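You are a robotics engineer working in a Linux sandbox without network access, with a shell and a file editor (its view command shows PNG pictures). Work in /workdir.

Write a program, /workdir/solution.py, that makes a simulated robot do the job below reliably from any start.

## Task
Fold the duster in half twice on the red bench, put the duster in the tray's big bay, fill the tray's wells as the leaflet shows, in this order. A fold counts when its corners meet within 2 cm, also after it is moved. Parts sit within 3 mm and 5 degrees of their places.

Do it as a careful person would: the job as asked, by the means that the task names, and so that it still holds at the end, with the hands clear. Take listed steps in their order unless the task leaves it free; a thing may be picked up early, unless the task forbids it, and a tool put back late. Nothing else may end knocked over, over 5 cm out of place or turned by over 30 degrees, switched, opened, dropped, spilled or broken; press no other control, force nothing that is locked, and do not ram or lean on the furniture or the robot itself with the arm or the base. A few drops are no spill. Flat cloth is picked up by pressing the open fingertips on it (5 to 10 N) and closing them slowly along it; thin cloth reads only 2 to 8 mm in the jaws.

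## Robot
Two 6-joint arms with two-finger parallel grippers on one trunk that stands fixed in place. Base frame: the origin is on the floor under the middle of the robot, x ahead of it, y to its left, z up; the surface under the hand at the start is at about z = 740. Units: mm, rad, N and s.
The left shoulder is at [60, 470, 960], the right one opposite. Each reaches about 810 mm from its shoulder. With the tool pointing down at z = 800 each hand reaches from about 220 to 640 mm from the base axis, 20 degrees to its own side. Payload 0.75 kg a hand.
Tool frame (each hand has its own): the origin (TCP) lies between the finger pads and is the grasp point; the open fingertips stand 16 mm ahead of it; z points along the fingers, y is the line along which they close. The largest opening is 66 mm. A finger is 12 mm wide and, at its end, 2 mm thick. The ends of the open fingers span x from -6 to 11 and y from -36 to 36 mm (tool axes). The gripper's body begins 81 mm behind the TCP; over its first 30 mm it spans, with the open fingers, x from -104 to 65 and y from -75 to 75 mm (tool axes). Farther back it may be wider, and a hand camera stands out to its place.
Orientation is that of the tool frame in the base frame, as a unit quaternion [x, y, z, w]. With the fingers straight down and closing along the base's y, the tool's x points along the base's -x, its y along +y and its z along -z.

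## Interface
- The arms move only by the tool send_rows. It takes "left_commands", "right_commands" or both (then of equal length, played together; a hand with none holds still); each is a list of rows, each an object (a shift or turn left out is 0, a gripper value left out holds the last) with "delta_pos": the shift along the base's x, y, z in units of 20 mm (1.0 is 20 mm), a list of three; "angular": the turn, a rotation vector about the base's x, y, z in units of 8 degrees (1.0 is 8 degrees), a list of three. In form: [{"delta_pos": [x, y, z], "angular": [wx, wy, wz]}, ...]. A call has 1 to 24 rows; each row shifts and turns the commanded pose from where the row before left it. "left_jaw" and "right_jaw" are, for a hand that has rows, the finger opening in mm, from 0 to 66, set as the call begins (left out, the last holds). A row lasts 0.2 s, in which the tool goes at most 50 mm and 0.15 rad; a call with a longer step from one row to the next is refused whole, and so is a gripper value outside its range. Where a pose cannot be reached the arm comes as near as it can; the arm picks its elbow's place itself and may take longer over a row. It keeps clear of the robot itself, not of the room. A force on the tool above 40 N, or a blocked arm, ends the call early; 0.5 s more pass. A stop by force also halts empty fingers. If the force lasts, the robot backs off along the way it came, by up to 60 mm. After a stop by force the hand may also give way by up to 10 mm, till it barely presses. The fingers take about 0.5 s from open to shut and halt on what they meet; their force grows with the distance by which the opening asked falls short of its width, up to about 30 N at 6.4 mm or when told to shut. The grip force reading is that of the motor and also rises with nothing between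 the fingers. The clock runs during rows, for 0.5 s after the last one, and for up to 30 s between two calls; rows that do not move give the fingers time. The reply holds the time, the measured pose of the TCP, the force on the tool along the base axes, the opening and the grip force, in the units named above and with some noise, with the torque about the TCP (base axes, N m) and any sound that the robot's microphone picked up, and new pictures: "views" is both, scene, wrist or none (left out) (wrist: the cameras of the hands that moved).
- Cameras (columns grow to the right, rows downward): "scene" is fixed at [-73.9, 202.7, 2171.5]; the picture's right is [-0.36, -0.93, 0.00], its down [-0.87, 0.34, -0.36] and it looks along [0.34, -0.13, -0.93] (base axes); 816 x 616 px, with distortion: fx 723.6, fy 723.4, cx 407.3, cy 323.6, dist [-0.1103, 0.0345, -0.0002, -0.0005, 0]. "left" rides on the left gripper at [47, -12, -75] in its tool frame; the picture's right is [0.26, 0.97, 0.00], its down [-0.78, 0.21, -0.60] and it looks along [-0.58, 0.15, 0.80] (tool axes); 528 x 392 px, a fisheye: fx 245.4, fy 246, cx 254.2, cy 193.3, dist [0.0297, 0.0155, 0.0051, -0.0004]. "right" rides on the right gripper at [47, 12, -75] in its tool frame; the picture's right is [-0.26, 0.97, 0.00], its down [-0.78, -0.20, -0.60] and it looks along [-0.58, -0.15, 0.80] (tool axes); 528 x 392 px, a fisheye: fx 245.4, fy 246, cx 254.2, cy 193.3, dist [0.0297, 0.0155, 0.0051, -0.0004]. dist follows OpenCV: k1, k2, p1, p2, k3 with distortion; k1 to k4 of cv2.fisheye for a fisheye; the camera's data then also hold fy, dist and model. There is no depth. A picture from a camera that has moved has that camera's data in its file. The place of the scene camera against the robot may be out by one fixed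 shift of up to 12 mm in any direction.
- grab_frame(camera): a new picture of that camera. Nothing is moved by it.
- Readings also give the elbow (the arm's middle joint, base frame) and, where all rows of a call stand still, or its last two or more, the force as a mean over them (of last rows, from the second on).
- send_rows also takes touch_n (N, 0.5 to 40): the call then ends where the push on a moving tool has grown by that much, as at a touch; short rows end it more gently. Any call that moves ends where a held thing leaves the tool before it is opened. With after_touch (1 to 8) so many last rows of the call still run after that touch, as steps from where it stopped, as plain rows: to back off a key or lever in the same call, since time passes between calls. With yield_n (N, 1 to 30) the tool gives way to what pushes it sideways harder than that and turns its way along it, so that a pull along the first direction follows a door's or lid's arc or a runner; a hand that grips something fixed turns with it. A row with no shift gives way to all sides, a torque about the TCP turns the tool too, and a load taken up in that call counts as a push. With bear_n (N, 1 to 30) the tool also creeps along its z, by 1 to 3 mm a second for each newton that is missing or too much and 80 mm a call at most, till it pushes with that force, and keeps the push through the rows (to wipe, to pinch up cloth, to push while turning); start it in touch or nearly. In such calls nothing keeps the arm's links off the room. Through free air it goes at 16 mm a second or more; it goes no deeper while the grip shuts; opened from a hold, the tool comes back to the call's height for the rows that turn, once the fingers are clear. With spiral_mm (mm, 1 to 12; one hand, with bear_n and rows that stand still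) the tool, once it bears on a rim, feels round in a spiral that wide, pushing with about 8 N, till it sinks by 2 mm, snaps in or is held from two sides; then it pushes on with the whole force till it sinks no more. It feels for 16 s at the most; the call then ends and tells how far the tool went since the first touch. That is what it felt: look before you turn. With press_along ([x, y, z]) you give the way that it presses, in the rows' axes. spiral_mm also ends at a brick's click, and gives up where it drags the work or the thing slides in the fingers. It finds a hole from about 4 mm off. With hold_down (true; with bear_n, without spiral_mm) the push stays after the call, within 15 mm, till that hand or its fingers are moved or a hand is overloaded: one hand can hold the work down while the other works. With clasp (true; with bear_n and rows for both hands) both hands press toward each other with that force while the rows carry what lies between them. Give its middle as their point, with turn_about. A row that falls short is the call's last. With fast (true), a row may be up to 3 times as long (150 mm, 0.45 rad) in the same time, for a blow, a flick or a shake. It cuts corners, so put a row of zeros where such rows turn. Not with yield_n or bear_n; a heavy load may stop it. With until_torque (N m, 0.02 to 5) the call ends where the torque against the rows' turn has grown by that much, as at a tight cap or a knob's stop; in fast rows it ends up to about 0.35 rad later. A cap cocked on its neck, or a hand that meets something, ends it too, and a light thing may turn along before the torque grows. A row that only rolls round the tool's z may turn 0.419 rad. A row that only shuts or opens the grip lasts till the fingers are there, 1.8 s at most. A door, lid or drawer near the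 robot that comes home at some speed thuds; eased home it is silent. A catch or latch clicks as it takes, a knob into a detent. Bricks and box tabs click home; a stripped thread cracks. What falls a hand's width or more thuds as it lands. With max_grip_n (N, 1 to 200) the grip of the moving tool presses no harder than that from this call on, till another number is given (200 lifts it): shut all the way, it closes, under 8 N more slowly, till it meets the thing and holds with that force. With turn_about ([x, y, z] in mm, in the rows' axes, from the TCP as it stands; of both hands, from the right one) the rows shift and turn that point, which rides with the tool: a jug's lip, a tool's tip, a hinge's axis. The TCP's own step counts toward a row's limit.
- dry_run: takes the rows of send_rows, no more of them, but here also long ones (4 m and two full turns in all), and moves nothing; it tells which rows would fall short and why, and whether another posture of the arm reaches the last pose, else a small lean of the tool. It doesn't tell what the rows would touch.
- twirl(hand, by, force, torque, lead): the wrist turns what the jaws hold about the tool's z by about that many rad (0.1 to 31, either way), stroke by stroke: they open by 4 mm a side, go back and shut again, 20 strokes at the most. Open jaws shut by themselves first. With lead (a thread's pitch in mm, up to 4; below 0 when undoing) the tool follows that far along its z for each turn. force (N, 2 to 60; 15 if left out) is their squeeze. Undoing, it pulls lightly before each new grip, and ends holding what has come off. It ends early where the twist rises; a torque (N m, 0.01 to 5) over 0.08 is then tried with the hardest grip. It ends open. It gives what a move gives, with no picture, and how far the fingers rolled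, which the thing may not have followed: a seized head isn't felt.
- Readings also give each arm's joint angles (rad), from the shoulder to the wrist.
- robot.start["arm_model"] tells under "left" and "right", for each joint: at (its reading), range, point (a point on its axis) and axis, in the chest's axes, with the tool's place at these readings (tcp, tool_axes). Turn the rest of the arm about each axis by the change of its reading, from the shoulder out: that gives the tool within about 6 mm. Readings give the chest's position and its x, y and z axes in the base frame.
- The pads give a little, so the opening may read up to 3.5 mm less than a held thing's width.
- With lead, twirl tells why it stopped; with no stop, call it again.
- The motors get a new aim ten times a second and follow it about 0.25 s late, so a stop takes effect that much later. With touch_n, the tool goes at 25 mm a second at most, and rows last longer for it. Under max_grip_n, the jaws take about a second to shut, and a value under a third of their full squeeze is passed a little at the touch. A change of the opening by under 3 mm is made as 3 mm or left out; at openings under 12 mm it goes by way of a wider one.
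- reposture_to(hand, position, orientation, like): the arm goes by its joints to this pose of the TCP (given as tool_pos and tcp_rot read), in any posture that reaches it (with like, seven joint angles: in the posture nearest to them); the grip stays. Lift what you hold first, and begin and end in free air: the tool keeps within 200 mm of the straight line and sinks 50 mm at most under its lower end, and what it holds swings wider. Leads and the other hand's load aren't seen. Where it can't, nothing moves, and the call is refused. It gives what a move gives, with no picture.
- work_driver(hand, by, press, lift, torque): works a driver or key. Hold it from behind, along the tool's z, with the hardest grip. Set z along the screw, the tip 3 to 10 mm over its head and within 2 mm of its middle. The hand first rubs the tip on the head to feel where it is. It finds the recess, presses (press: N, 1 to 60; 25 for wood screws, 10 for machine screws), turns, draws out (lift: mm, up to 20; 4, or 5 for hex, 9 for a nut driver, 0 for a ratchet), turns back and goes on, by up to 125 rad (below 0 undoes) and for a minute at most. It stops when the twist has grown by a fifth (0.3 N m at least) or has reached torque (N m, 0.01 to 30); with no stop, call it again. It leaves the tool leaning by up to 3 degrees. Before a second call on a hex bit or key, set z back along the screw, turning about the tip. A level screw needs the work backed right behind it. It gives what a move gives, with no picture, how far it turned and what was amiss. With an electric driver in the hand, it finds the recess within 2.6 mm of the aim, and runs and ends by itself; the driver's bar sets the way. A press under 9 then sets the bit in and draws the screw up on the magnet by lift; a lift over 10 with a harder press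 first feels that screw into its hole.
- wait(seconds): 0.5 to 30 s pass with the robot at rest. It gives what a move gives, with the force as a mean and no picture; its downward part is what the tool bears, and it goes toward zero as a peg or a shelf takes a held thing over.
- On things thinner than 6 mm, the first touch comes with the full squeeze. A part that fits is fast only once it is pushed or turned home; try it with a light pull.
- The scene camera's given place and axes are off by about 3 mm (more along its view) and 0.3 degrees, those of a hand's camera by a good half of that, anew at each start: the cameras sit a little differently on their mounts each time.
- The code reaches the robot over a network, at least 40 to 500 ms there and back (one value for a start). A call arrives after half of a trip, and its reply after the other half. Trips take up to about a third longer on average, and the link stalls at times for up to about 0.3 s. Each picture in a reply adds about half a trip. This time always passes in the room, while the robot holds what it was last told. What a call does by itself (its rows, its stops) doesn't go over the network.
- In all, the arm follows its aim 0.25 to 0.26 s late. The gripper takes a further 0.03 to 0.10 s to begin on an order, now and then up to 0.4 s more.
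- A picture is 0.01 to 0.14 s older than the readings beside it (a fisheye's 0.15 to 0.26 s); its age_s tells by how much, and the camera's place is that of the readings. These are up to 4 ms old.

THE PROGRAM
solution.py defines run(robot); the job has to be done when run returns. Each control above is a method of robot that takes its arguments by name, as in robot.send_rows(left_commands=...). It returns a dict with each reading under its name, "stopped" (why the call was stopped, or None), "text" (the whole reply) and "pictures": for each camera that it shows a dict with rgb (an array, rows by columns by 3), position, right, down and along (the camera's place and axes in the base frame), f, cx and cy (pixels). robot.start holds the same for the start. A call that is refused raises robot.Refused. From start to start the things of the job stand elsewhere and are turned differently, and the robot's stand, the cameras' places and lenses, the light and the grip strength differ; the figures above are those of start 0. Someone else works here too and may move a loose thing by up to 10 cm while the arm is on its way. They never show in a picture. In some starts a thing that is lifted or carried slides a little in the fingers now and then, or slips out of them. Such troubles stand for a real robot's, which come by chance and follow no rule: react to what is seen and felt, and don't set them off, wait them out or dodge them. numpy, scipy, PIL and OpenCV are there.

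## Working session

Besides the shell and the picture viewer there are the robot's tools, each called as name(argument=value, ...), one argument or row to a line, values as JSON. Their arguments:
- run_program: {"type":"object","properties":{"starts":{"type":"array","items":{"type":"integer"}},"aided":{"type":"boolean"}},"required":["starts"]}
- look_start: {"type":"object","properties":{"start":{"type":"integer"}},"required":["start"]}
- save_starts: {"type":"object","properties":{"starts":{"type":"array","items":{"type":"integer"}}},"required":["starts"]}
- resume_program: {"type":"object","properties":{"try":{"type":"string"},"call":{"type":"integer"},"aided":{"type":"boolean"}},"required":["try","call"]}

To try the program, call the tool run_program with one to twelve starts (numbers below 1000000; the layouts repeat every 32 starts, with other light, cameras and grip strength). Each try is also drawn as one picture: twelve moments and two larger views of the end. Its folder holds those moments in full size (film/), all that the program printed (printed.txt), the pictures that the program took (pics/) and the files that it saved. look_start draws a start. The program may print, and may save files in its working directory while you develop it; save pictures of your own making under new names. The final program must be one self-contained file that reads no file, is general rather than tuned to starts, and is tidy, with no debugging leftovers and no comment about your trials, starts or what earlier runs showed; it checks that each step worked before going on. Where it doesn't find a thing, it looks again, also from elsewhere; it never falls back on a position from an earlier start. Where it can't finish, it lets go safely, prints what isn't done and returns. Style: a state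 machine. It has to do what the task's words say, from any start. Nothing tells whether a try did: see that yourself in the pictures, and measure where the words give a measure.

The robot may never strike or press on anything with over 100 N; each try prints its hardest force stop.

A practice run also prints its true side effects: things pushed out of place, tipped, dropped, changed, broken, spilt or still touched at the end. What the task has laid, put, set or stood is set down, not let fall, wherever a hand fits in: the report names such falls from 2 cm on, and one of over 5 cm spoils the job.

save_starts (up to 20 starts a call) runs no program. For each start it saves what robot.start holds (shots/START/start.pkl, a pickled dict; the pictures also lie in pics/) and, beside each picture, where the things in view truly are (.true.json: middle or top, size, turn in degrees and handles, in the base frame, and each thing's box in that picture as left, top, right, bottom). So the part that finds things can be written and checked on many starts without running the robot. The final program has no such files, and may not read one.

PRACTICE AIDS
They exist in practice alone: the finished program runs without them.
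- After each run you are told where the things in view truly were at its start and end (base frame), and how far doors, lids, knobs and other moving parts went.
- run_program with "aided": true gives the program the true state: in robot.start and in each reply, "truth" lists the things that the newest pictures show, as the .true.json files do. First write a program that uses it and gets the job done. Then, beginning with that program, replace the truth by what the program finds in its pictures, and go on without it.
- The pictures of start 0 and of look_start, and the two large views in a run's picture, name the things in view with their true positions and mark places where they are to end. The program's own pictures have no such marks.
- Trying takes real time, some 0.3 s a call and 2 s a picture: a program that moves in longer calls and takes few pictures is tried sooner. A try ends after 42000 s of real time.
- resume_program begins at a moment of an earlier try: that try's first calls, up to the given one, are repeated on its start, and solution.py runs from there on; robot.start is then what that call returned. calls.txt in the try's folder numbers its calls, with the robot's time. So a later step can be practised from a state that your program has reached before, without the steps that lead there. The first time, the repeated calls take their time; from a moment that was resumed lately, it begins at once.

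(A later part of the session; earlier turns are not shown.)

```bash
cd /workdir/dev; cat src/50_shapes.py src/55_parts.py
```

```text
# ---------------------------------------------------------------- the parts' looks

class Shape:
    """A part as it stands on the origin: round (one size) or square (two sizes), made of
    bands (top, share of the full size at the top, colour)."""

    def __init__(self, size, *bands):
        self.size, self.height, self.colour = size, bands[-1][0], bands[0][2]
        self.round = len(size) == 1
        self.period = 0 if self.round else np.pi / 2 if size[0] == size[1] else np.pi
        if self.round:
            rim = circle_edges(0, 0, *size, 0, 16)
            ring = circle_edges(0, 0, *size, 0, 48)[:, 0]
        else:
            rim = rectangle_edges(0, 0, *size, 0, 4, 2)
            ring = rectangle_edges(0, 0, *size, 0, 1, 0)[:, 0]
        self.radius = norm(ring).max()
        skin, self.pieces, bottom, below = [], [[ring]], 0, 1
        for top, share, colour in bands:
            count = max(1, round((top - bottom) / 8))
            for part in (np.arange(count) + 0.5) / count:
                skin += [(p * (below + (share - below) * part) + UP * (bottom + (top - bottom) * part),
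                          unit(normal + UP * (below - share) * 1.5), colour) for p, _, normal in rim]
            if below < 1:
                self.pieces.append([ring * below + UP * bottom])
            self.pieces[-1].append(ring * share + UP * top)
            bottom, below = top, share
        for p in np.r_[rim[::2, 0] * 0.85, rim[1::4, 0] * 0.45]:
            skin += [(p, -UP, self.colour), (p * below + UP * bottom, UP, bands[-1][2])]
        self.points, self.normals, self.colours = (np.array(column) for column in zip(*skin))
        self.pieces = [np.concatenate(piece) for piece in self.pieces]


def bottle(colour):
    return Shape((36,), (19, 1, colour), (45, 1, "label"), (62, 1, colour), (75, 0.58, colour),
                 (90, 0.58, "black"))


def stick(colour):
    return Shape((18, 18), (23, 1, colour), (33, 1, "band"), (56, 1, colour))


SHAPES = {
    "soap bottle": bottle("blue"),
    "oil bottle": bottle("orange"),
    "beeswax tin": Shape((48,), (36, 1, "green")),
    "cork rubber": Shape((30, 46), (50, 1, "cork")),
    "cream filler stick": stick("cream"),
    "red filler stick": stick("red"),
    "black filler stick": stick("black"),
}

# Ranges of the log red-to-green ratio, the log green-to-blue ratio and the log brightness.
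COLOURS = {
    "blue": ((-2, -0.12), (-2, -0.18), (3.4, 9)),
    "orange": ((0.26, 0.7), (0.5, 3), (3.4, 9)),
    "green": ((-2, -0.09), (0.01, 0.6), (2.6, 9)),
    "cork": ((0.195, 0.33), (0.19, 0.44), (3.7, 9)),
    "cream": ((0.0, 0.09), (0.1, 0.28), (4.2, 9)),
    "red": ((0.55, 2), (0.0, 0.3), (3.6, 9)),
    "black": ((-0.08, 0.15), (-0.16, 0.07), (0, 4.4)),
    "label": ((-0.04, 0.1), (-0.04, 0.14), (4.2, 9)),
    "band": ((-0.1, 0.12), (-0.08, 0.09), (3.9, 5.1)),
}


def colour_map(view, colour):
    """How well each pixel fits a colour, from 0 to 1."""
    if "tones" not in view.maps:
        level = np.log(cv2.GaussianBlur(balanced(view), (0, 0), 0.7) + 6)
        view.maps["tones"] = level[..., 0] - level[..., 1], level[..., 1] - level[..., 2], level.max(2)
    if colour not in view.maps:
        beyond = [np.maximum(low - tone, tone - high) / soft for tone, (low, high), soft
                  in zip(view.maps["tones"], COLOURS[colour], (0.035, 0.04, 0.2))]
        view.maps[colour] = cv2.GaussianBlur(np.clip(1 - np.max(beyond, 0), 0, 1), (0, 0), 0.8)
    return view.maps[colour]


class Part:
    """A part in a pose: the middle of its foot, and its axes."""

    def __init__(self, name, foot, axes):
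        self.name, self.shape, self.foot, self.axes = name, SHAPES[name], np.array(foot, float), axes
        self.middle = self.foot + axes[:, 2] * self.shape.height / 2
        self.lean = np.arccos(np.clip(axes[2, 2], -1, 1))

    def within(self, pose):
        return Part(self.name, (self.foot - pose[0]) @ pose[1], pose[1].T @ self.axes)

    def carried(self, pose):
        return Part(self.name, pose[0] + pose[1] @ self.foot, pose[1] @ self.axes)

    def nudged(self, change, frame=np.eye(3)):
        """Shifted and turned about its middle, along and about the frame's axes."""
        spin = turn(frame @ change[3:] * DEG)
        return Part(self.name, self.middle + frame @ change[:3] + spin @ (self.foot - self.middle),
                    spin @ self.axes)

    def skin(self):
        return self.foot + self.shape.points @ self.axes.T

    def block(self):
        top = self.skin()[:, 2].max()
        if self.lean < 10 * DEG:
            return Block((*self.middle[:2], heading(self.axes[:, 0])), self.shape.size, top)
        place = (*self.middle[:2], heading(self.axes[:, 2]))
        return Block(place, tuple(np.ptp(to_local(place, self.skin()), axis=0)[:2]), top)

    def outline(self, view):
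        """Samples of its outline as the view would show it: point, direction, outward normal."""
        sight = unit(self.middle - view.position)
        across = np.linalg.svd(sight[None])[2][1:]
        edges, hulls = [], []
        for piece in self.shape.pieces[::-1]:
            points = self.foot + piece @ self.axes.T

            def flat(p):
                return np.float32((p - view.position) @ across.T * 1e3
                                  / ((p - view.position) @ sight)[:, None])

            hull = points[cv2.convexHull(flat(points), returnPoints=False)[:, 0]]
            sides = np.roll(hull, -1, 0) - hull
            run = np.r_[0, np.cumsum(norm(sides))]
            marks = np.arange(1, run[-1], 2.0)
            side = np.searchsorted(run, marks) - 1
            ways = unit(sides[side])
            spots = hull[side] + ways * (marks - run[side])[:, None]
            normals = unit(np.cross(ways, spots - view.position))
            normals *= np.sign((normals * (spots - points.mean(0))).sum(1))[:, None]
            shown = [all(cv2.pointPolygonTest(front, tuple(map(float, spot)), False) < 0
                         for front in hulls) for spot in flat(spots)]
            edges.append(np.stack([spots, ways, normals], 1)[shown])
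            hulls.append(flat(hull))
        return np.concatenate(edges)


def likeness(shape, middles, axes, views):
    """For each pose, how much of the part's skin the views show in its own colours, less how
    much of its main colour they show just outside its outline."""
    turned = np.swapaxes(axes, 1, 2)
    points = middles[:, None] + (shape.points - UP * shape.height / 2) @ turned
    normals = shape.normals @ turned
    sums = np.zeros((4, len(middles)))
    for view in views:
        sight = view.position - points
        facing = (unit(sight) * normals).sum(-1)
        pixels = view.project(points)
        weight = sample(view.clear, pixels, cv2.INTER_NEAREST) * view.focal[0] / norm(sight)
        fit = np.zeros(facing.shape)
        for colour in set(shape.colours):
            fit[:, shape.colours == colour] = sample(colour_map(view, colour),
                                                     pixels[:, shape.colours == colour])
        spill = view.sample(colour_map(view, shape.colour),
                            points + unit(normals - unit(sight) * facing[..., None])
                            * (shape.radius + 6))
        inner, outer = weight * np.maximum(facing - 0.1, 0), weight * (abs(facing) < 0.6)
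        sums += [(inner * fit).sum(1), inner.sum(1), (outer * spill).sum(1), outer.sum(1)]
    return sums[0] / (sums[1] + 3) - sums[2] / (sums[3] + 3)


def colour_spots(shape, views, z):
    """Places at height z where patches of the part's colour and about its size show."""
    spots = []
    for view in views:
        mask = cv2.morphologyEx(((colour_map(view, shape.colour) > 0.5) * view.clear).astype(np.uint8),
                                cv2.MORPH_OPEN, disc(1))
        _, _, stats, centres = cv2.connectedComponentsWithStats(mask)
        places = view.hit(centres, z)
        share = (stats[:, cv2.CC_STAT_AREA] * (norm(places - view.position) / view.focal[0]) ** 2
                 / (2 * shape.radius * shape.height))
        spots += list(places[1:][(share[1:] > 0.07) & (share[1:] < 2)])
    return np.reshape(spots, (-1, 3))


def stances(shape, toppled):
    """The ways it can rest: its axes before any turn, and the height of its middle."""
    if not toppled:
        return [(np.eye(3), shape.height / 2)]
    sides = dict(zip(shape.size, (0, np.pi / 2)))
    return [(rot_y(np.pi / 2) @ rot_z(roll), side / 2) for side, roll in sides.items()]


def search(name, views, spot, floor, toppled):
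    """The likeliest pose near a spot, and its likeness."""
    shape, best = SHAPES[name], (-1, None)
    views = sorted((view for view in views if view.sees(spot + BALL * 15).mean() > 0.3),
                   key=lambda view: norm(view.position - spot) / view.focal[0])[:6]
    period = 2 * np.pi if toppled else shape.period
    for lying, height in stances(shape, toppled):
        place, yaws = at_height(spot, 0), np.arange(0, period + 1e-3, 0.4)
        for step in (12, 8, 4, 2, 1):
            tries = place + box_corners(*[np.linspace(-1, 1, 5 if step > 8 else 3) * step
                                          * (2 if step > 8 else 1)] * 2, yaws)
            axes = np.array([rot_z(yaw) @ lying for yaw in tries[:, 2]])
            middles = tries * [1, 1, 0] + UP * (floor + height)
            scores = likeness(shape, middles, axes, views)
            i = np.argmax(scores)
            place, yaws = tries[i], np.unique(np.array([-1, 0, 1]) * step / 32 * (period > 0))
        if scores[i] > best[0]:
            best = scores[i], Part(name, middles[i] - axes[i][:, 2] * shape.height / 2, axes[i])
    return best


def edge_colours(view):
    if "edges" not in view.maps:
        view.maps["edges"] = np.sqrt(cv2.GaussianBlur(balanced(view), (0, 0), 0.7) + 20) * 20
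    return view.maps["edges"]


def trace(part, views, spread, frame=np.eye(3), reaches=(5, 3, 2)):
    """Fit the part's outline to the edges in the views, moving it by about spread at most."""
    change, spread = np.zeros(6), np.maximum(spread, 0.01)

    def residuals(view, reach):
        now = part.nudged(change, frame)
        edges = now.outline(view)
        found, pixels, normals = snap(view, edge_colours(view), edges, reach, 8)
        own = (edges[found, 0] - now.foot) @ now.axes

        def misses(values):
            moved = part.nudged(values, frame)
            return ((view.project(moved.foot + own @ moved.axes.T) - pixels) * normals).sum(1)
        return np.r_[:6], misses

    for reach in reaches:
        change = improve([residuals(view, reach) for view in views], change, np.zeros(6), spread,
                         max(0.6, reach / 4), steps=3)
    return part.nudged(change, frame)


def support(part, views):
    """The share of the part's outline that lies on edges in the views."""
    on, seen = 0, 1
    for view in views:
        edges = part.outline(view)
        found, pixels, _ = snap(view, edge_colours(view), edges, 3, 8)
        on += np.exp(-0.5 * (norm(view.project(edges[found, 0]) - pixels) / 0.8) ** 2).sum()
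        seen += view.sees(edges[:, 0]).sum()
    return on / seen


def find_part(name, views, site, near=None):
    """The part as the views show it, upright or fallen over, or None."""
    shape = SHAPES[name]
    spots = colour_spots(shape, views, BENCH_Z + shape.height * 0.5)
    spots = spots[outside_by(to_local(site.bench, spots), 0, 0, *BENCH_SIZE) < 0]
    starts = [] if near is None else [near]
    if len(spots):
        spots = spots[np.argsort(-likeness(shape, spots, np.tile(np.eye(3), (len(spots), 1, 1)), views))]
    while len(spots) and len(starts) < 6:
        starts.append(spots[0])
        spots = spots[norm(spots - spots[0]) > 25]
    score, part = 0.4, None
    for toppled, spot in itertools.product((False, True), starts):
        if score < 0.68:
            other = search(name, views, spot, site.floor(spot), toppled)
            if other[0] - 0.06 * toppled > score:
                score, part = other[0] - 0.06 * toppled, other[1]
    if part is None:
        dbg("find", name, 0.0, "nothing")
        return None
    views = sorted((view for view in views if view.sees(part.skin()).mean() > 0.5),
                   key=lambda view: norm(view.position - part.middle) / view.focal[0])[:3]
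    swings = (0,) if shape.round or part.lean > 0.1 else (-30, -15, 0, 15, 30, 45)
    part = max((trace(part.nudged(np.r_[0, 0, 0, 0, 0, swing]), views, (4, 4, 0, 0, 0, 12),
                      reaches=(9, 5, 3, 2)) for swing in swings), key=lambda fit: support(fit, views))
    dbg("find", name, score, support(part, views), part.foot, round(part.lean / DEG), round(heading(part.axes[:, 1]) / DEG))
    return part
# ---------------------------------------------------------------- handling the parts

GRIP_HEIGHTS = {"soap bottle": 55, "oil bottle": 55, "beeswax tin": 35, "cork rubber": 43}
STICK_GRIP_HEIGHT = 48
PART_GRIP_N = 40
WELL_DEPTH = TRAY_PLATE_Z - TRAY_FLOOR_Z


def grip_point(part):
    if part.lean > 45 * DEG:
        return at_height(part.middle + part.axes[:, 2] * 6,
                         max(part.middle[2] + 4, part.skin()[:, 2].min() + 18))
    return part.foot + part.axes[:, 2] * GRIP_HEIGHTS.get(part.name, STICK_GRIP_HEIGHT)


def width_along(part, direction):
    return np.ptp(np.concatenate(part.shape.pieces) @ (direction @ part.axes))


def hand_for(held, part):
    """The pose of a hand that gives a part, held so in it, this pose."""
    axes = part.axes @ held.axes.T
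    return part.foot - axes @ held.foot, axes


def plan_grasp(arm, site, part, to_seat):
    """A pose to take the part in, with the jaws' opening; to_seat asks for the upright grasp
    that the wells leave room for."""
    shape, point = part.shape, grip_point(part)
    bearing, lying = arm.bearing(point), abs(part.lean - np.pi / 2) < 45 * DEG
    facing = heading(-part.axes[:, 2] if lying else part.axes[:, 0])
    if lying:
        yaws = facing + np.array([0, np.pi])
    elif shape.round:
        yaws = np.arange(-180, 180, 10) * DEG
    elif to_seat:
        yaws = facing + np.arange(0, 2 * np.pi - 0.1, shape.period)
    else:
        slant = np.arctan2(*shape.size)
        yaws = facing + np.add.outer((0, np.pi), (0, np.pi / 2, slant, -slant)).ravel()

    def cost(yaw, pitch):
        if lying:
            return abs(pitch * np.cos(yaw - facing) - 45 * DEG)
        if to_seat:
            return abs(pitch) * 9 + abs(wrap(yaw)) if 0 <= pitch < 11 * DEG else np.inf
        by_edges = not shape.round and abs(wrap(yaw - facing, np.pi / 2)) > 0.1
        return abs(pitch - 10 * DEG) + 0.2 * abs(wrap(yaw - bearing)) + by_edges if pitch > -0.3 else np.inf

    for play, margin in ((26, 9), (16, 6), (12, 2)):
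        gap = min(OPEN, max(shape.size) + play)
        pose = best_pose(arm, point, cost, gap, site.blocks(but=part.name), margin=margin, yaws=yaws,
                         also=lambda pose: arm.slack(*shifted(pose, UP * 25)) > -0.02)
        if pose:
            return pose, gap
    return None


def backed(pose, part, extra):
    """The pose from which the fingers slide over the part to grasp it."""
    depth = part.skin()[:, 2].max() - pose[0][2] + TIP
    way = unit(UP - pose[1][:, 2])
    return shifted(pose, way * (depth + extra) / way[2])


def sight_part(rig, site, name, views):
    part = find_part(name, views, site, near=site.parts[name].middle)
    if part is None:
        raise Trouble(f"the {name} is not where it was")
    site.parts[name] = part
    return part


def feel_held(rig, arm, held, spread=(2, 1.5, 1.5, 1.5, 4, 3)):
    """Look how a part sits in the jaws."""
    view = rig.look(arm)
    if arm.gap < min(held.shape.size) - 7:
        raise Trouble(f"the {held.name} is not in the {arm.name} hand")
    return trace(held.carried(view.tool), [view], spread, view.tool[1], (9, 6, 4, 2)).within(view.tool), view


def take_part(rig, site, arm, name, to_seat):
    """Close in on a part, looking anew after each move, and grasp it. Gives its pose in the hand."""
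    part = site.parts[name]
    for extra in (60, 14, 14, 14):
        plan = plan_grasp(arm, site, part, to_seat)
        if plan is None:
            raise Trouble(f"the {arm.name} hand has no way to grasp the {name}")
        hover = backed(plan[0], part, extra)
        if norm((hover[0] - arm.p)[:2]) > 30 or norm(turn_of(hover[1] @ arm.axes.T)) > 20 * DEG:
            travel(rig, {arm: hover}, jaws={arm: OPEN})
        rig.settle({arm: hover}, within=2.5, tries=2)
        before, part = part, sight_part(rig, site, name, [rig.look(arm)])
        plan = plan_grasp(arm, site, part, to_seat)
        if (plan and extra < 60 and norm(part.middle - before.middle) < 8
                and norm(turn_of(plan[0][1] @ arm.axes.T)) < 20 * DEG):
            break
    else:
        raise Trouble(f"the {name} does not keep still")
    pose, gap = plan
    rig.move({arm: [backed(pose, part, 6)]}, jaws={arm: gap})
    rig.move({arm: [pose]}, speed=70)
    rig.settle({arm: pose}, within=1.5, tries=2)
    rig.grip({arm: 0}, rows=5, max_grip_n=PART_GRIP_N)
    dbg("grasp", name, arm.name, arm.gap, width_along(part, pose[1][:, 1]), arm.p - pose[0], yaw_of(pose[1]) / DEG, norm(tilt_of(pose[1])) / DEG)
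    if not -6 < arm.gap - width_along(part, pose[1][:, 1]) < 3:
        raise Trouble(f"the jaws did not shut squarely on the {name}")
    held = arm.held = part.within((arm.p, arm.axes))
    return feel_held(rig, arm, held.nudged(np.r_[0, -held.middle[1], 0, 0, 0, 0]), (2, 1, 0.5, 1, 2, 3))[0]


def low_route(arm, site, held, start, end, via):
    """Poses from start to end by way of a point, each as low as what stands there allows,
    and a cost that grows with their height; None if there is no such way."""
    blocks = site.blocks(but=held.name)
    yaws = [arm.spell(*pose)[3] for pose in (start, end)]
    tilts = [tilt_of(pose[1]) @ rot_z(yaw) for pose, yaw in zip((start, end), yaws)]
    corners = np.array([start[0], via, end[0]])
    run = np.r_[0, np.cumsum(norm(np.diff(corners, axis=0)) + 1e-3)]
    count = 2 + int(max(run[-1] / 22, abs(yaws[1] - yaws[0]) / 0.12, norm(tilts[1] - tilts[0]) / 0.12))
    poses, lifts = [], []
    for share in np.linspace(0, 1, count):
        axes = (rot_z(np.interp(share, (0, 1), yaws))
                @ turn(tilts[0] + (tilts[1] - tilts[0]) * share) @ DOWN)
        p = np.array([np.interp(share * run[-1], run, values) for values in corners.T])
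        skin = held.carried((p, axes)).skin()
        drop = UP * (BENCH_Z - skin[:, 2].min())
        lift = next((lift for lift in (14, 28, 42, 56, 76, 110)
                     if min(block.distance(skin + drop + UP * lift).min() for block in blocks) > 9
                     and room((p + drop + UP * lift, axes), arm.gap, blocks) > 7), None)
        if (lift is None or arm.slack(p + drop + UP * lift, axes) < -0.04
                or 0 < share < 1 and outside_by(to_local(site.bench, p), 0, 0, *BENCH_SIZE) > -30):
            return None
        poses.append((p + drop, axes))
        lifts.append(lift)
    lifts = ndimage.maximum_filter1d(lifts, 3)
    return ((lifts + 20.0) ** 2).sum(), [shifted(pose, UP * lift) for pose, lift in zip(poses, lifts)]


def carry(rig, site, arm, held, goal):
    """Carry a part to just over the hand's goal, round other things rather than high over them."""
    start = arm.aim
    aside = np.cross(UP, unit(goal[0] - start[0]))
    vias = [start[0] + (goal[0] - start[0]) * share + aside * by for share, by
            in [(0.5, 0)] + list(itertools.product((0.1, 0.5, 0.95), (-140, -70, 70, 140)))]
    routes = list(filter(None, (low_route(arm, site, held, start, goal, via) for via in vias)))
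    route = (min(routes, key=lambda route: route[0])[1] if routes else
             [shifted(start, UP * 25), aloft(arm, start, TRAVEL_Z + 10), aloft(arm, goal, TRAVEL_Z + 10)])
    dbg("carry", len(routes), [int(held.carried(pose).foot[2] - BENCH_Z) for pose in route])
    if not rig.move({arm: route}, speed=130) and arm.gap < min(held.shape.size) - 7:
        raise Trouble(f"the {held.name} slipped out of the {arm.name} hand")
    if rig.halt:
        raise Trouble(f"the {held.name} could not be carried: {rig.halt}")


def let_go(rig, arm, part, play):
    rig.grip({arm: min(OPEN, arm.gap + play)}, rows=3)
    arm.held = None
    arm.resync()
    rig.move({arm: [backed(arm.aim, part, 20)]}, speed=70)


def plan_stand(arm, site, held, grasp, spots):
    """The held part stood upright on the first of the spots that has room for it, or None."""
    blocks = site.blocks(but=held.name)
    now = held.carried(grasp)
    righting = turn(unit(np.cross(now.axes[:, 2], UP)) * now.lean) @ now.axes
    own_yaw = yaw_of(righting @ held.axes.T)
    for clearance, spot in itertools.product((62, 46), spots):
        if site.floor(spot) > BENCH_Z or min(block.distance(spot) for block in blocks) < clearance:
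            continue
        for swing in sorted(np.arange(-160, 161, 20) * DEG, key=abs):
            part = Part(held.name, spot, rot_z(arm.bearing(spot) + swing - own_yaw) @ righting)
            pose = hand_for(held, part)
            if room(pose, arm.gap + 20, blocks) > 10 and arm.slack(*pose) > 0.05:
                return part
    return None


def stand_part(rig, site, arm, held, spots):
    part = plan_stand(arm, site, held, arm.aim, spots)
    if part is None:
        raise Trouble(f"there is no room to stand the {held.name}")
    carry(rig, site, arm, held, hand_for(held, part))
    held, _ = feel_held(rig, arm, held)
    pose = hand_for(held, part)
    dbg("set down", held.foot, turn_of(held.axes) / DEG, part.foot)
    rig.settle({arm: shifted(pose, UP * 9)}, within=2, tries=2)
    rig.move({arm: [shifted(pose, -UP * 3)]}, speed=30, free=False)
    dbg("   down", arm.p - pose[0], arm.force)
    site.parts[part.name] = part
    let_go(rig, arm, part, 20)
    sight_part(rig, site, part.name, [rig.look(arm)])


def seated(site, name, like=None):
    """The part in its well, turned the one of the fitting ways that is nearest to like."""
    shape, yaw = SHAPES[name], site.tray[2]
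    if like is not None:
        now = heading(like.axes[:, 0])
        yaw = now if shape.round else now + wrap(yaw - now, shape.period)
    return Part(name, site.on_tray(*WELLS[name][:2], TRAY_FLOOR_Z), rot_z(yaw))


def tray_in_view(site, view, hidden=(), reaches=(10, 6, 4, 2)):
    """The tray's place as a close view shows it, and how much higher it seems there."""
    view = copy.copy(view)
    view.clear = view.clear.copy()
    for part in hidden:
        if view.sees(part.skin()).any():
            outline = view.project(part.outline(view)[:, 0]).astype(np.int32)
            cv2.fillConvexPoly(view.clear, cv2.convexHull(outline), 0)
    view.clear = cv2.erode(view.clear, disc(3))
    model = np.r_[TRAY_INNER_EDGES, rectangle_edges(0, 0, *TRAY_SIZE, TRAY_RIM_Z, 40, 5, outward=-1)]
    light = np.sqrt(edge_images(view)[2]) * 12
    mean = np.r_[site.tray, 0]
    place, misses = mean, None
    for reach in reaches:
        edges = model @ rot_z(place[2]).T
        edges[:, 0] += place[[0, 1, 3]]
        found, pixels, normals = snap(view, light, edges, reach, 6)

        def misses(values, own=model[found, 0], pixels=pixels, normals=normals):
            return ((view.project(to_world(values, own) + UP * values[3]) - pixels) * normals).sum(1)
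        place = improve([(np.r_[:4], misses)], place, mean, np.array([4, 4, 0.03, 2]),
                        max(0.6, reach / 4), steps=3)
    dbg("   tray", place * [1, 1, 57.3, 1], len(misses(place)), (abs(misses(place)) < 1).sum())
    if (abs(misses(place)) < 1).sum() < 20:
        raise Trouble("the tray is not where it was")
    return place[:3], place[3]


def line_up(rig, site, arm, held):
    """Bring the part down to just over its well, comparing the two in the hand's pictures.

    Each step goes downward, since the joints' friction spoils a step that turns back.
    Gives the part's pose in the hand, and the hand's pose with the part home.
    """
    others = [part for name, part in site.parts.items() if name != held.name]
    for height in (9, 6, 3.5, 1.5, None):
        held, view = feel_held(rig, arm, held)
        part = held.carried(view.tool)
        site.tray, rise = tray_in_view(site, view, others + [part])
        goal = seated(site, held.name, like=part)
        pose = shifted(hand_for(held, goal), UP * rise)
        off = part.foot - at_height(goal.foot, TRAY_PLATE_Z + rise)
        dbg("   off", off, turn_of(part.axes @ goal.axes.T) / DEG, "held", held.foot, held.axes[:, 2] / DEG, rise)
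        if height is None or (norm(off[:2]) < 1.2 and off[2] < 5
                              and norm(turn_of(part.axes @ goal.axes.T)) < 2 * DEG):
            return held, pose
        rig.move({arm: [shifted(pose, UP * (WELL_DEPTH + height))]}, speed=50, rest=2)


def seat_part(rig, site, arm, held):
    """Carry a held part to its well, lower it in and let it go."""
    name = held.name
    goal = seated(site, name, like=held.carried((arm.p, attitude(site.tray[2]))))
    carry(rig, site, arm, held, hand_for(held, goal))
    for _ in range(10):
        held, pose = line_up(rig, site, arm, held)
        rig.move({arm: [shifted(pose, UP * (WELL_DEPTH - 7))]}, speed=25, free=False)
        dbg("   in", arm.p - pose[0], arm.force)
        if arm.p[2] - pose[0][2] > WELL_DEPTH - 3.5:
            rig.send({arm: np.zeros((3, 6))}, bear_n=5, spiral_mm=4)
            arm.resync()
            dbg("   felt", arm.p - pose[0], arm.force)
        if arm.p[2] - pose[0][2] < WELL_DEPTH - 3.5:
            rig.move({arm: [(at_height(arm.aim[0], pose[0][2] - 1), pose[1])]}, speed=25, free=False)
            dbg("   home", arm.p - pose[0], arm.force)
            if arm.p[2] - pose[0][2] < 6:
                site.parts[name] = seated(site, name)
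                return let_go(rig, arm, site.parts[name], 11)
        rig.move({arm: [shifted(pose, UP * (WELL_DEPTH + 16))]}, speed=50, rest=2)
    raise Trouble(f"the {name} does not go into its well")


def sits_in_well(site, name, views):
    """Whether the views show the part upright and home in its well."""
    home = seated(site, name)
    score = likeness(home.shape, home.middle[None], home.axes[None], views)[0]
    part = trace(home, views, (3, 3, 4, 3, 3, 3))
    dbg("sits", name, score, part.middle - home.middle, part.lean / DEG, support(home, views), support(part, views))
    keep("part", name)
    return score > 0.3 and norm(part.middle - home.middle) < 7 and part.lean < 8 * DEG
```

```bash
cd /workdir/dev; cat devtail.py common.py exp23.py exp24.py exp25.py exp26.py; cat st.py lg.py v1.py v5.py mkcal.py; ls ../runs | tail -30
```

```text
# ---- development only
import pickle as _pk, traceback as _tb, time as _time, base64 as _b64, zlib as _zl
_LOG=[];_TXT=open('log.txt','w');_STATE=[]
def dbg(*a):
    with np.printoptions(precision=1,suppress=True,linewidth=200):
        _TXT.write('[%d] '%(len(_LOG)-1)+' '.join(('%.2f'%x if isinstance(x,(float,np.floating)) else str(x)) for x in a)+'\n');_TXT.flush()
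_print=print
def print(*a): dbg('PRINT',*a)
def _pack(r):
    r=dict(r);r.pop('text',None)
    r['pictures']={k:{**p,'rgb':cv2.imencode('.png',np.ascontiguousarray(p['rgb']))[1]} for k,p in r.get('pictures',{}).items()}
    return r
class _Rec:
    n=0;tt=0
    def __init__(s,robot):
        _Rec.me=s;s._r=robot;s.start=robot.start
        for c in ('left','right','scene'):
            if c not in s.start['pictures']: s.start['pictures'][c]=robot.grab_frame(camera=c)['pictures'][c];_Rec.n+=1
        s.Refused=robot.Refused;_LOG.append(('start',{},_pack(robot.start)));s.truth={};s._t(robot.start)
    def _t(s,r):
        t=r.get('truth') or []
        for x in (t['things'] if isinstance(t,dict) else t): s.truth[x['name']]=x
    def __getattr__(s,n):
        def f(**k):
            r=getattr(s._r,n)(**k);_LOG.append((n,k,_pack(r)));s._t(r);s.last=r;s.tt=r.get('t',s.tt);_Rec.n+=1
            for l in r['text'].split('\n'):
                if l and not l.startswith(('t:','left_','right_','chest','picture','truth','taken')) and 'joints allow' not in l and 'stops so far' not in l: dbg('   >>',l[:250])
            return r
        return f
def _wrap(main):
    def run(robot):
        try: main(_Rec(robot))
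        except Exception: dbg(_tb.format_exc());_print(_tb.format_exc()[-100:])
        _pk.dump((_LOG,_STATE),open('log.pkl','wb'))
    return run
def keep(*a):
    if a[0] in('outline','truth'):
        d=_Rec.me.truth.get('duster');C=None
        if d:
            C=np.array(d['own_corners']);D=norm(C[:,None]-C)[np.triu_indices(4,1)]
            dbg('   TRUTH',a[1] if a[0]=='truth' else '',C.astype(int).tolist(),d.get('lies_open'),D[D<70].round(),{k:v for k,v in d.items() if k not in('name','centre','corners','top_z','own_corners','lies_open','box')} or '')
        if a[0]=='outline': a=('outline',a[1].points,[(k.point,k.angle) for k in a[1].corners()],C)
    if a[0]=='state': dbg('STATE',*a[1:],'call',_Rec.n,'t',round(getattr(_Rec.me,'tt',0)))
    if a[0]=='part' and a[1] in _Rec.me.truth: t=_Rec.me.truth[a[1]];dbg('   TRUTH',t['centre'],t.get('yaw'),t.get('tilt'))
    _STATE.append((len(_LOG)-1,_Rec.n)+a)
def restore(rig,c):
    rig.scene_error=np.array(c[2])
    for a,e in zip(rig.arms,c[3:]): a.error=np.array(e);a.resync()
    return Site(np.array(c[0]),np.array(c[1]))

def tr(robot,tag=''):
    d=robot.truth.get('duster')
    if not d: return
    dbg('TRUTH',tag,np.array(d['own_corners']).astype(int).tolist(),d.get('lies_open'),d['top_z'],{k:v for k,v in d.items() if k not in('name','centre','corners','top_z','own_corners','lies_open','box')})
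    return np.array(d['own_corners'])

GRIP_AT=65;SHORT=22;ROLL=12;PATH=((0.12,70),(0.3,105),(0.5,115),(0.7,95),(0.9,55),(1,14))
def run(robot):
    g,site=resume(robot)
    o=see_duster(g,site)
    fold_once(g,site,see_near_corners(g,site,o))
    dbg('CALL',_Rec.n);o=see_duster(g,site)
    fold_again(g,site,see_near_corners(g,site,o))
    dbg('CALL',_Rec.n);o=see_duster(g,site)

GRIP_AT=65;SHORT=28;PATH=((0.3,95),(0.5,105),(0.7,85),(0.9,45),(1,9))
def run(robot):
    g,site=resume(robot)
    o=see_duster(g,site)
    fold_again(g,site,see_near_corners(g,site,o))
    dbg('CALL',_Rec.n);o=see_duster(g,site)
    stow(g,site,max(o.corners(),key=lambda k:k.point[0]-k.point[1]))
    see_duster(g,site,site.on_tray(63,0),755)

class Job2(Job):
    def peek(s):
        g=s.rig;F=s.outline.frame();L=g.left
        for yaw,h,t,d in((-45,60,0,25),(-75,30,14,15)):
            p=L.eased(F[0]+along(yaw*DEG)*d+UP*h,yaw*DEG,leaning(yaw*DEG,t*DEG),tip=TIP,most=0)
            if p and room(p,OPEN,s.site.blocks())>5: travel(g,{L:p});g.look(L);keep('peek',F)
        travel(g,{L:L.rest})
    def stow(s):
        s.peek()
        if s.rig.robot.tt<LIMIT: return s.duster_step()
        return Job.stow(s)
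    def read_duster(s): return 'done' if s.rig.robot.tt>LIMIT+700 else Job.read_duster(s)
LIMIT=520
def run(robot): Job2(robot).work()

def trial(g,site,arm,edge,gap,bite,roll,lead,roll2=0):
    ahead=np.cross(edge.inward,UP)
    ch=pinch_poses(arm,site,edge.point+edge.inward*(bite-gap/2),heading(ahead),gap,lambda y,p:20*abs(wrap(y-heading(ahead),np.pi))+.3*abs(wrap(y-arm.bearing(edge.point))))
    ch=[c for c in ch if arm.slack(*c[1])>.1]
    p,axes=find_edges(g,site,{arm:edge},{arm:ch[0][1]})[arm]
    rl=lambda a:(lambda ax:(p+axes[:,2]*TIP-ax[:,2]*TIP+UP*(gap/2*np.sin(roll*DEG)),ax))(turn(leaning(heading(edge.inward),a*DEG))@axes)
    pose=rl(roll)
    g.move({arm:[shifted(pose,UP*18)]},jaws={arm:gap});press(g,{arm:pose});p0=tip_of(arm)
    for o in np.linspace(gap,0,4)[1:]:
        ax=turn(leaning(heading(edge.inward),roll2/3*DEG))@arm.aim[1]
        g.move({arm:[(arm.aim[0]+(arm.aim[1]-ax)[:,2]*TIP+edge.inward*(gap/6+lead*(o>gap/2)),ax)]},jaws={arm:o},free=False,max_grip_n=40)
    g.grip({arm:0});d=tip_of(arm)-p0
    g.move({arm:[shifted(pose,edge.inward*(gap/2+5)+UP*35)]},speed=60,rest=2)
    g.look(arm);dbg('TRIAL',arm.name,gap,bite,roll,lead,roll2,'gap',arm.gap,d)
    g.move({arm:[shifted(pose,edge.inward*(gap/2-5)+UP*5)]},speed=60)
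    g.grip({arm:20},rows=4)
    g.move({arm:[shifted(arm.aim,-edge.inward*30),shifted(arm.aim,-edge.inward*30+UP*60)]},speed=60)
def run(robot):
    g,site=resume(robot);L,R=g.arms
    for params in ((52,42,2,4),(42,32,5,4,6),(32,21,3,4)):
        F=see_duster(g,site).frame();way=unit(F[0]-F[1]);inw=np.cross(way,UP)
        for arm,e in ((L,Edge((F[0]+F[3])/2,-way)),(R,Edge((F[1]+F[2])/2,way)),(L,Edge(F[0]-way*105,inw)),(R,Edge(F[1]+way*105,inw))):
            try: trial(g,site,arm,e,*params)
            except Trouble as t: dbg(t)
            travel(g,{arm:arm.eased(np.array([330,arm.side*300,930.]),0)})
# st.py run [starts] : state sequence
import sys,re,glob
for d in sorted(glob.glob(f'/workdir/runs/{int(sys.argv[1]):03d}_start*'),key=lambda d:int(d.split('start')[1])):
    if sys.argv[2:] and d.split('start')[1] not in sys.argv[2:]: continue
    out=[];see=None
    for l in open(d+'/log.txt'):
        m=re.match(r'\[(\d+)\] +(.*)',l)
        if not m:
            if 'Error' in l: out.append(l.strip())
            continue
        i,t=m.groups();t=re.sub(' +',' ',t)
        if t.startswith('STATE'):
            w=t.split();n=w[1]
            if n in('read_duster','next_part','survey','check_strip','check_packet'): continue
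            if n in('shake_out',) and out[-1].startswith('|spr'): out.pop()
            out.append('|'+{'fold_once':'F1','fold_again':'F2'}.get(n,n[:5])+('' if w[2]=='None' else ':'+w[2][:3])+'@'+i)
        elif t.startswith('PRINT'): out.append('!'+t.split(': ',1)[-1].replace('the ','')[:44])
        elif t.startswith('see'): see=1
        elif t.startswith('TRUTH') and see:
            see=0;m=re.search(r'\]\] (\S+) (\[.*?\])',t);out.append(m[1]+(m[2].replace('.','').replace('[ ','[') if any(x.startswith(('|F','TIDY','|check')) for x in out[-4:]) else ''))
        elif t.startswith('near corner'): out.append('b'+str(round(float(t.split()[-1]))))
        elif t.startswith('rim'): out.append('rim'+str(round(float(t.split()[-1]))))
        elif t.startswith('TIDY'): out.append('TIDY')
        elif t.startswith('>>') and 'force' in t: out.append('FORCE@'+i)
    print('##',d.split('start')[1],' '.join(out).replace('[]',''))
# lg.py run start [a] [b] [exclude-regex]
import sys,re,glob
r,s=sys.argv[1:3];a=int(sys.argv[3]) if len(sys.argv)>3 else 0;b=int(sys.argv[4]) if len(sys.argv)>4 else 10**9
ex=sys.argv[5] if len(sys.argv)>5 else 'ZZZZ'
for l in open(f'/workdir/runs/{int(r):03d}_start{s}/log.txt'):
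    m=re.match(r'\[(\d+)\] ',l)
    if m: i=int(m[1])
    if a<=i<=b and not re.search(r'\] (find|coarse|fine) |~~~|\^\^\^|'+ex,l) and (m or 'Error' in l or 'Trouble:' in l or 'line' in l): print(re.sub(r' +',' ',l.rstrip()).replace('array','').replace('np.float64','').replace(', ',',')[:260])
# v1.py run start first last [cam] : picture sheet
import sys
from lib import *
l=Log(sys.argv[1],sys.argv[2]);a,b=int(sys.argv[3]),int(sys.argv[4])
cams=sys.argv[5].split(',') if len(sys.argv)>5 else ['left','right','scene']
ims=[]
for i in range(a,min(b+1,len(l.L))):
    for c in l.L[i][2]['pictures']:
        if c in cams:
            p=l.pic(i,c)
            im=Cam(p).top(180,680,-430,243,742,1.2) if c=='scene' else p['rgb'][::-1,::-1]
            ims.append((im,f'{i}{c[0]}'))
n=len(ims);cols=3 if n<=6 else 4 if n<=12 else 5 if n<=25 else 6
w=1560//cols;h=w*392//528
save('a.png',grid([label(fitto(i,w,h),t) for i,t in ims],cols))
# v5.py run cols start:idx,idx ... : sheet
import sys
from lib import *
ims=[];cols=int(sys.argv[2]);w=1560//cols;h=w*392//528
for a in sys.argv[3:]:
    st,ii=a.split(':');l=Log(sys.argv[1],st)
    for r in ii.split(','):
        lo,hi=(map(int,r.split('-')) if '-' in r else (int(r),)*2)
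        for i in range(lo,min(hi+1,len(l.L))):
            for c in l.L[i][2]['pictures']:
                p=l.pic(i,c)
                ims.append(label(fitto(Cam(p).top(220,720,-400,273,742,1.2) if c=='scene' else p['rgb'][::-1,::-1][50:,34:-34],w,h),f'{st}:{i}{c[0]}'))
save('a.png',grid(ims,cols))
# mkcal.py run:start ... : calibrations keyed by the scene camera's place
import sys
from lib import *
out={}
for a in sys.argv[1:]:
    l=Log(*a.split(':'))
    c=[s for s in l.S if s[2]=='calib'][-1][3:]
    out[round(l.L[0][2]['pictures']['scene']['position'][0],1)]=[np.round(x,4).tolist() for x in c]
open('cal.py','w').write('\nCALIBS='+repr(out)+'''
def resume(robot):
    g=Rig(robot);x=robot.start['pictures']['scene']['position'][0];return g,restore(g,CALIBS[min(CALIBS,key=lambda k:abs(k-x))])
''')
035_start26
036_start1
037_start1
038_start24
039_start24
040_start0
040_start22
040_start3
040_start4
040_start6
040_start7
040_start8
040_start9
041_start24
042_start24
043_start24
044_start6
045_start6
046_start24
047_start6
048_start33
048_start34
048_start35
048_start41
048_start43
048_start46
048_start49
048_start50
048_start53
048_start54
```

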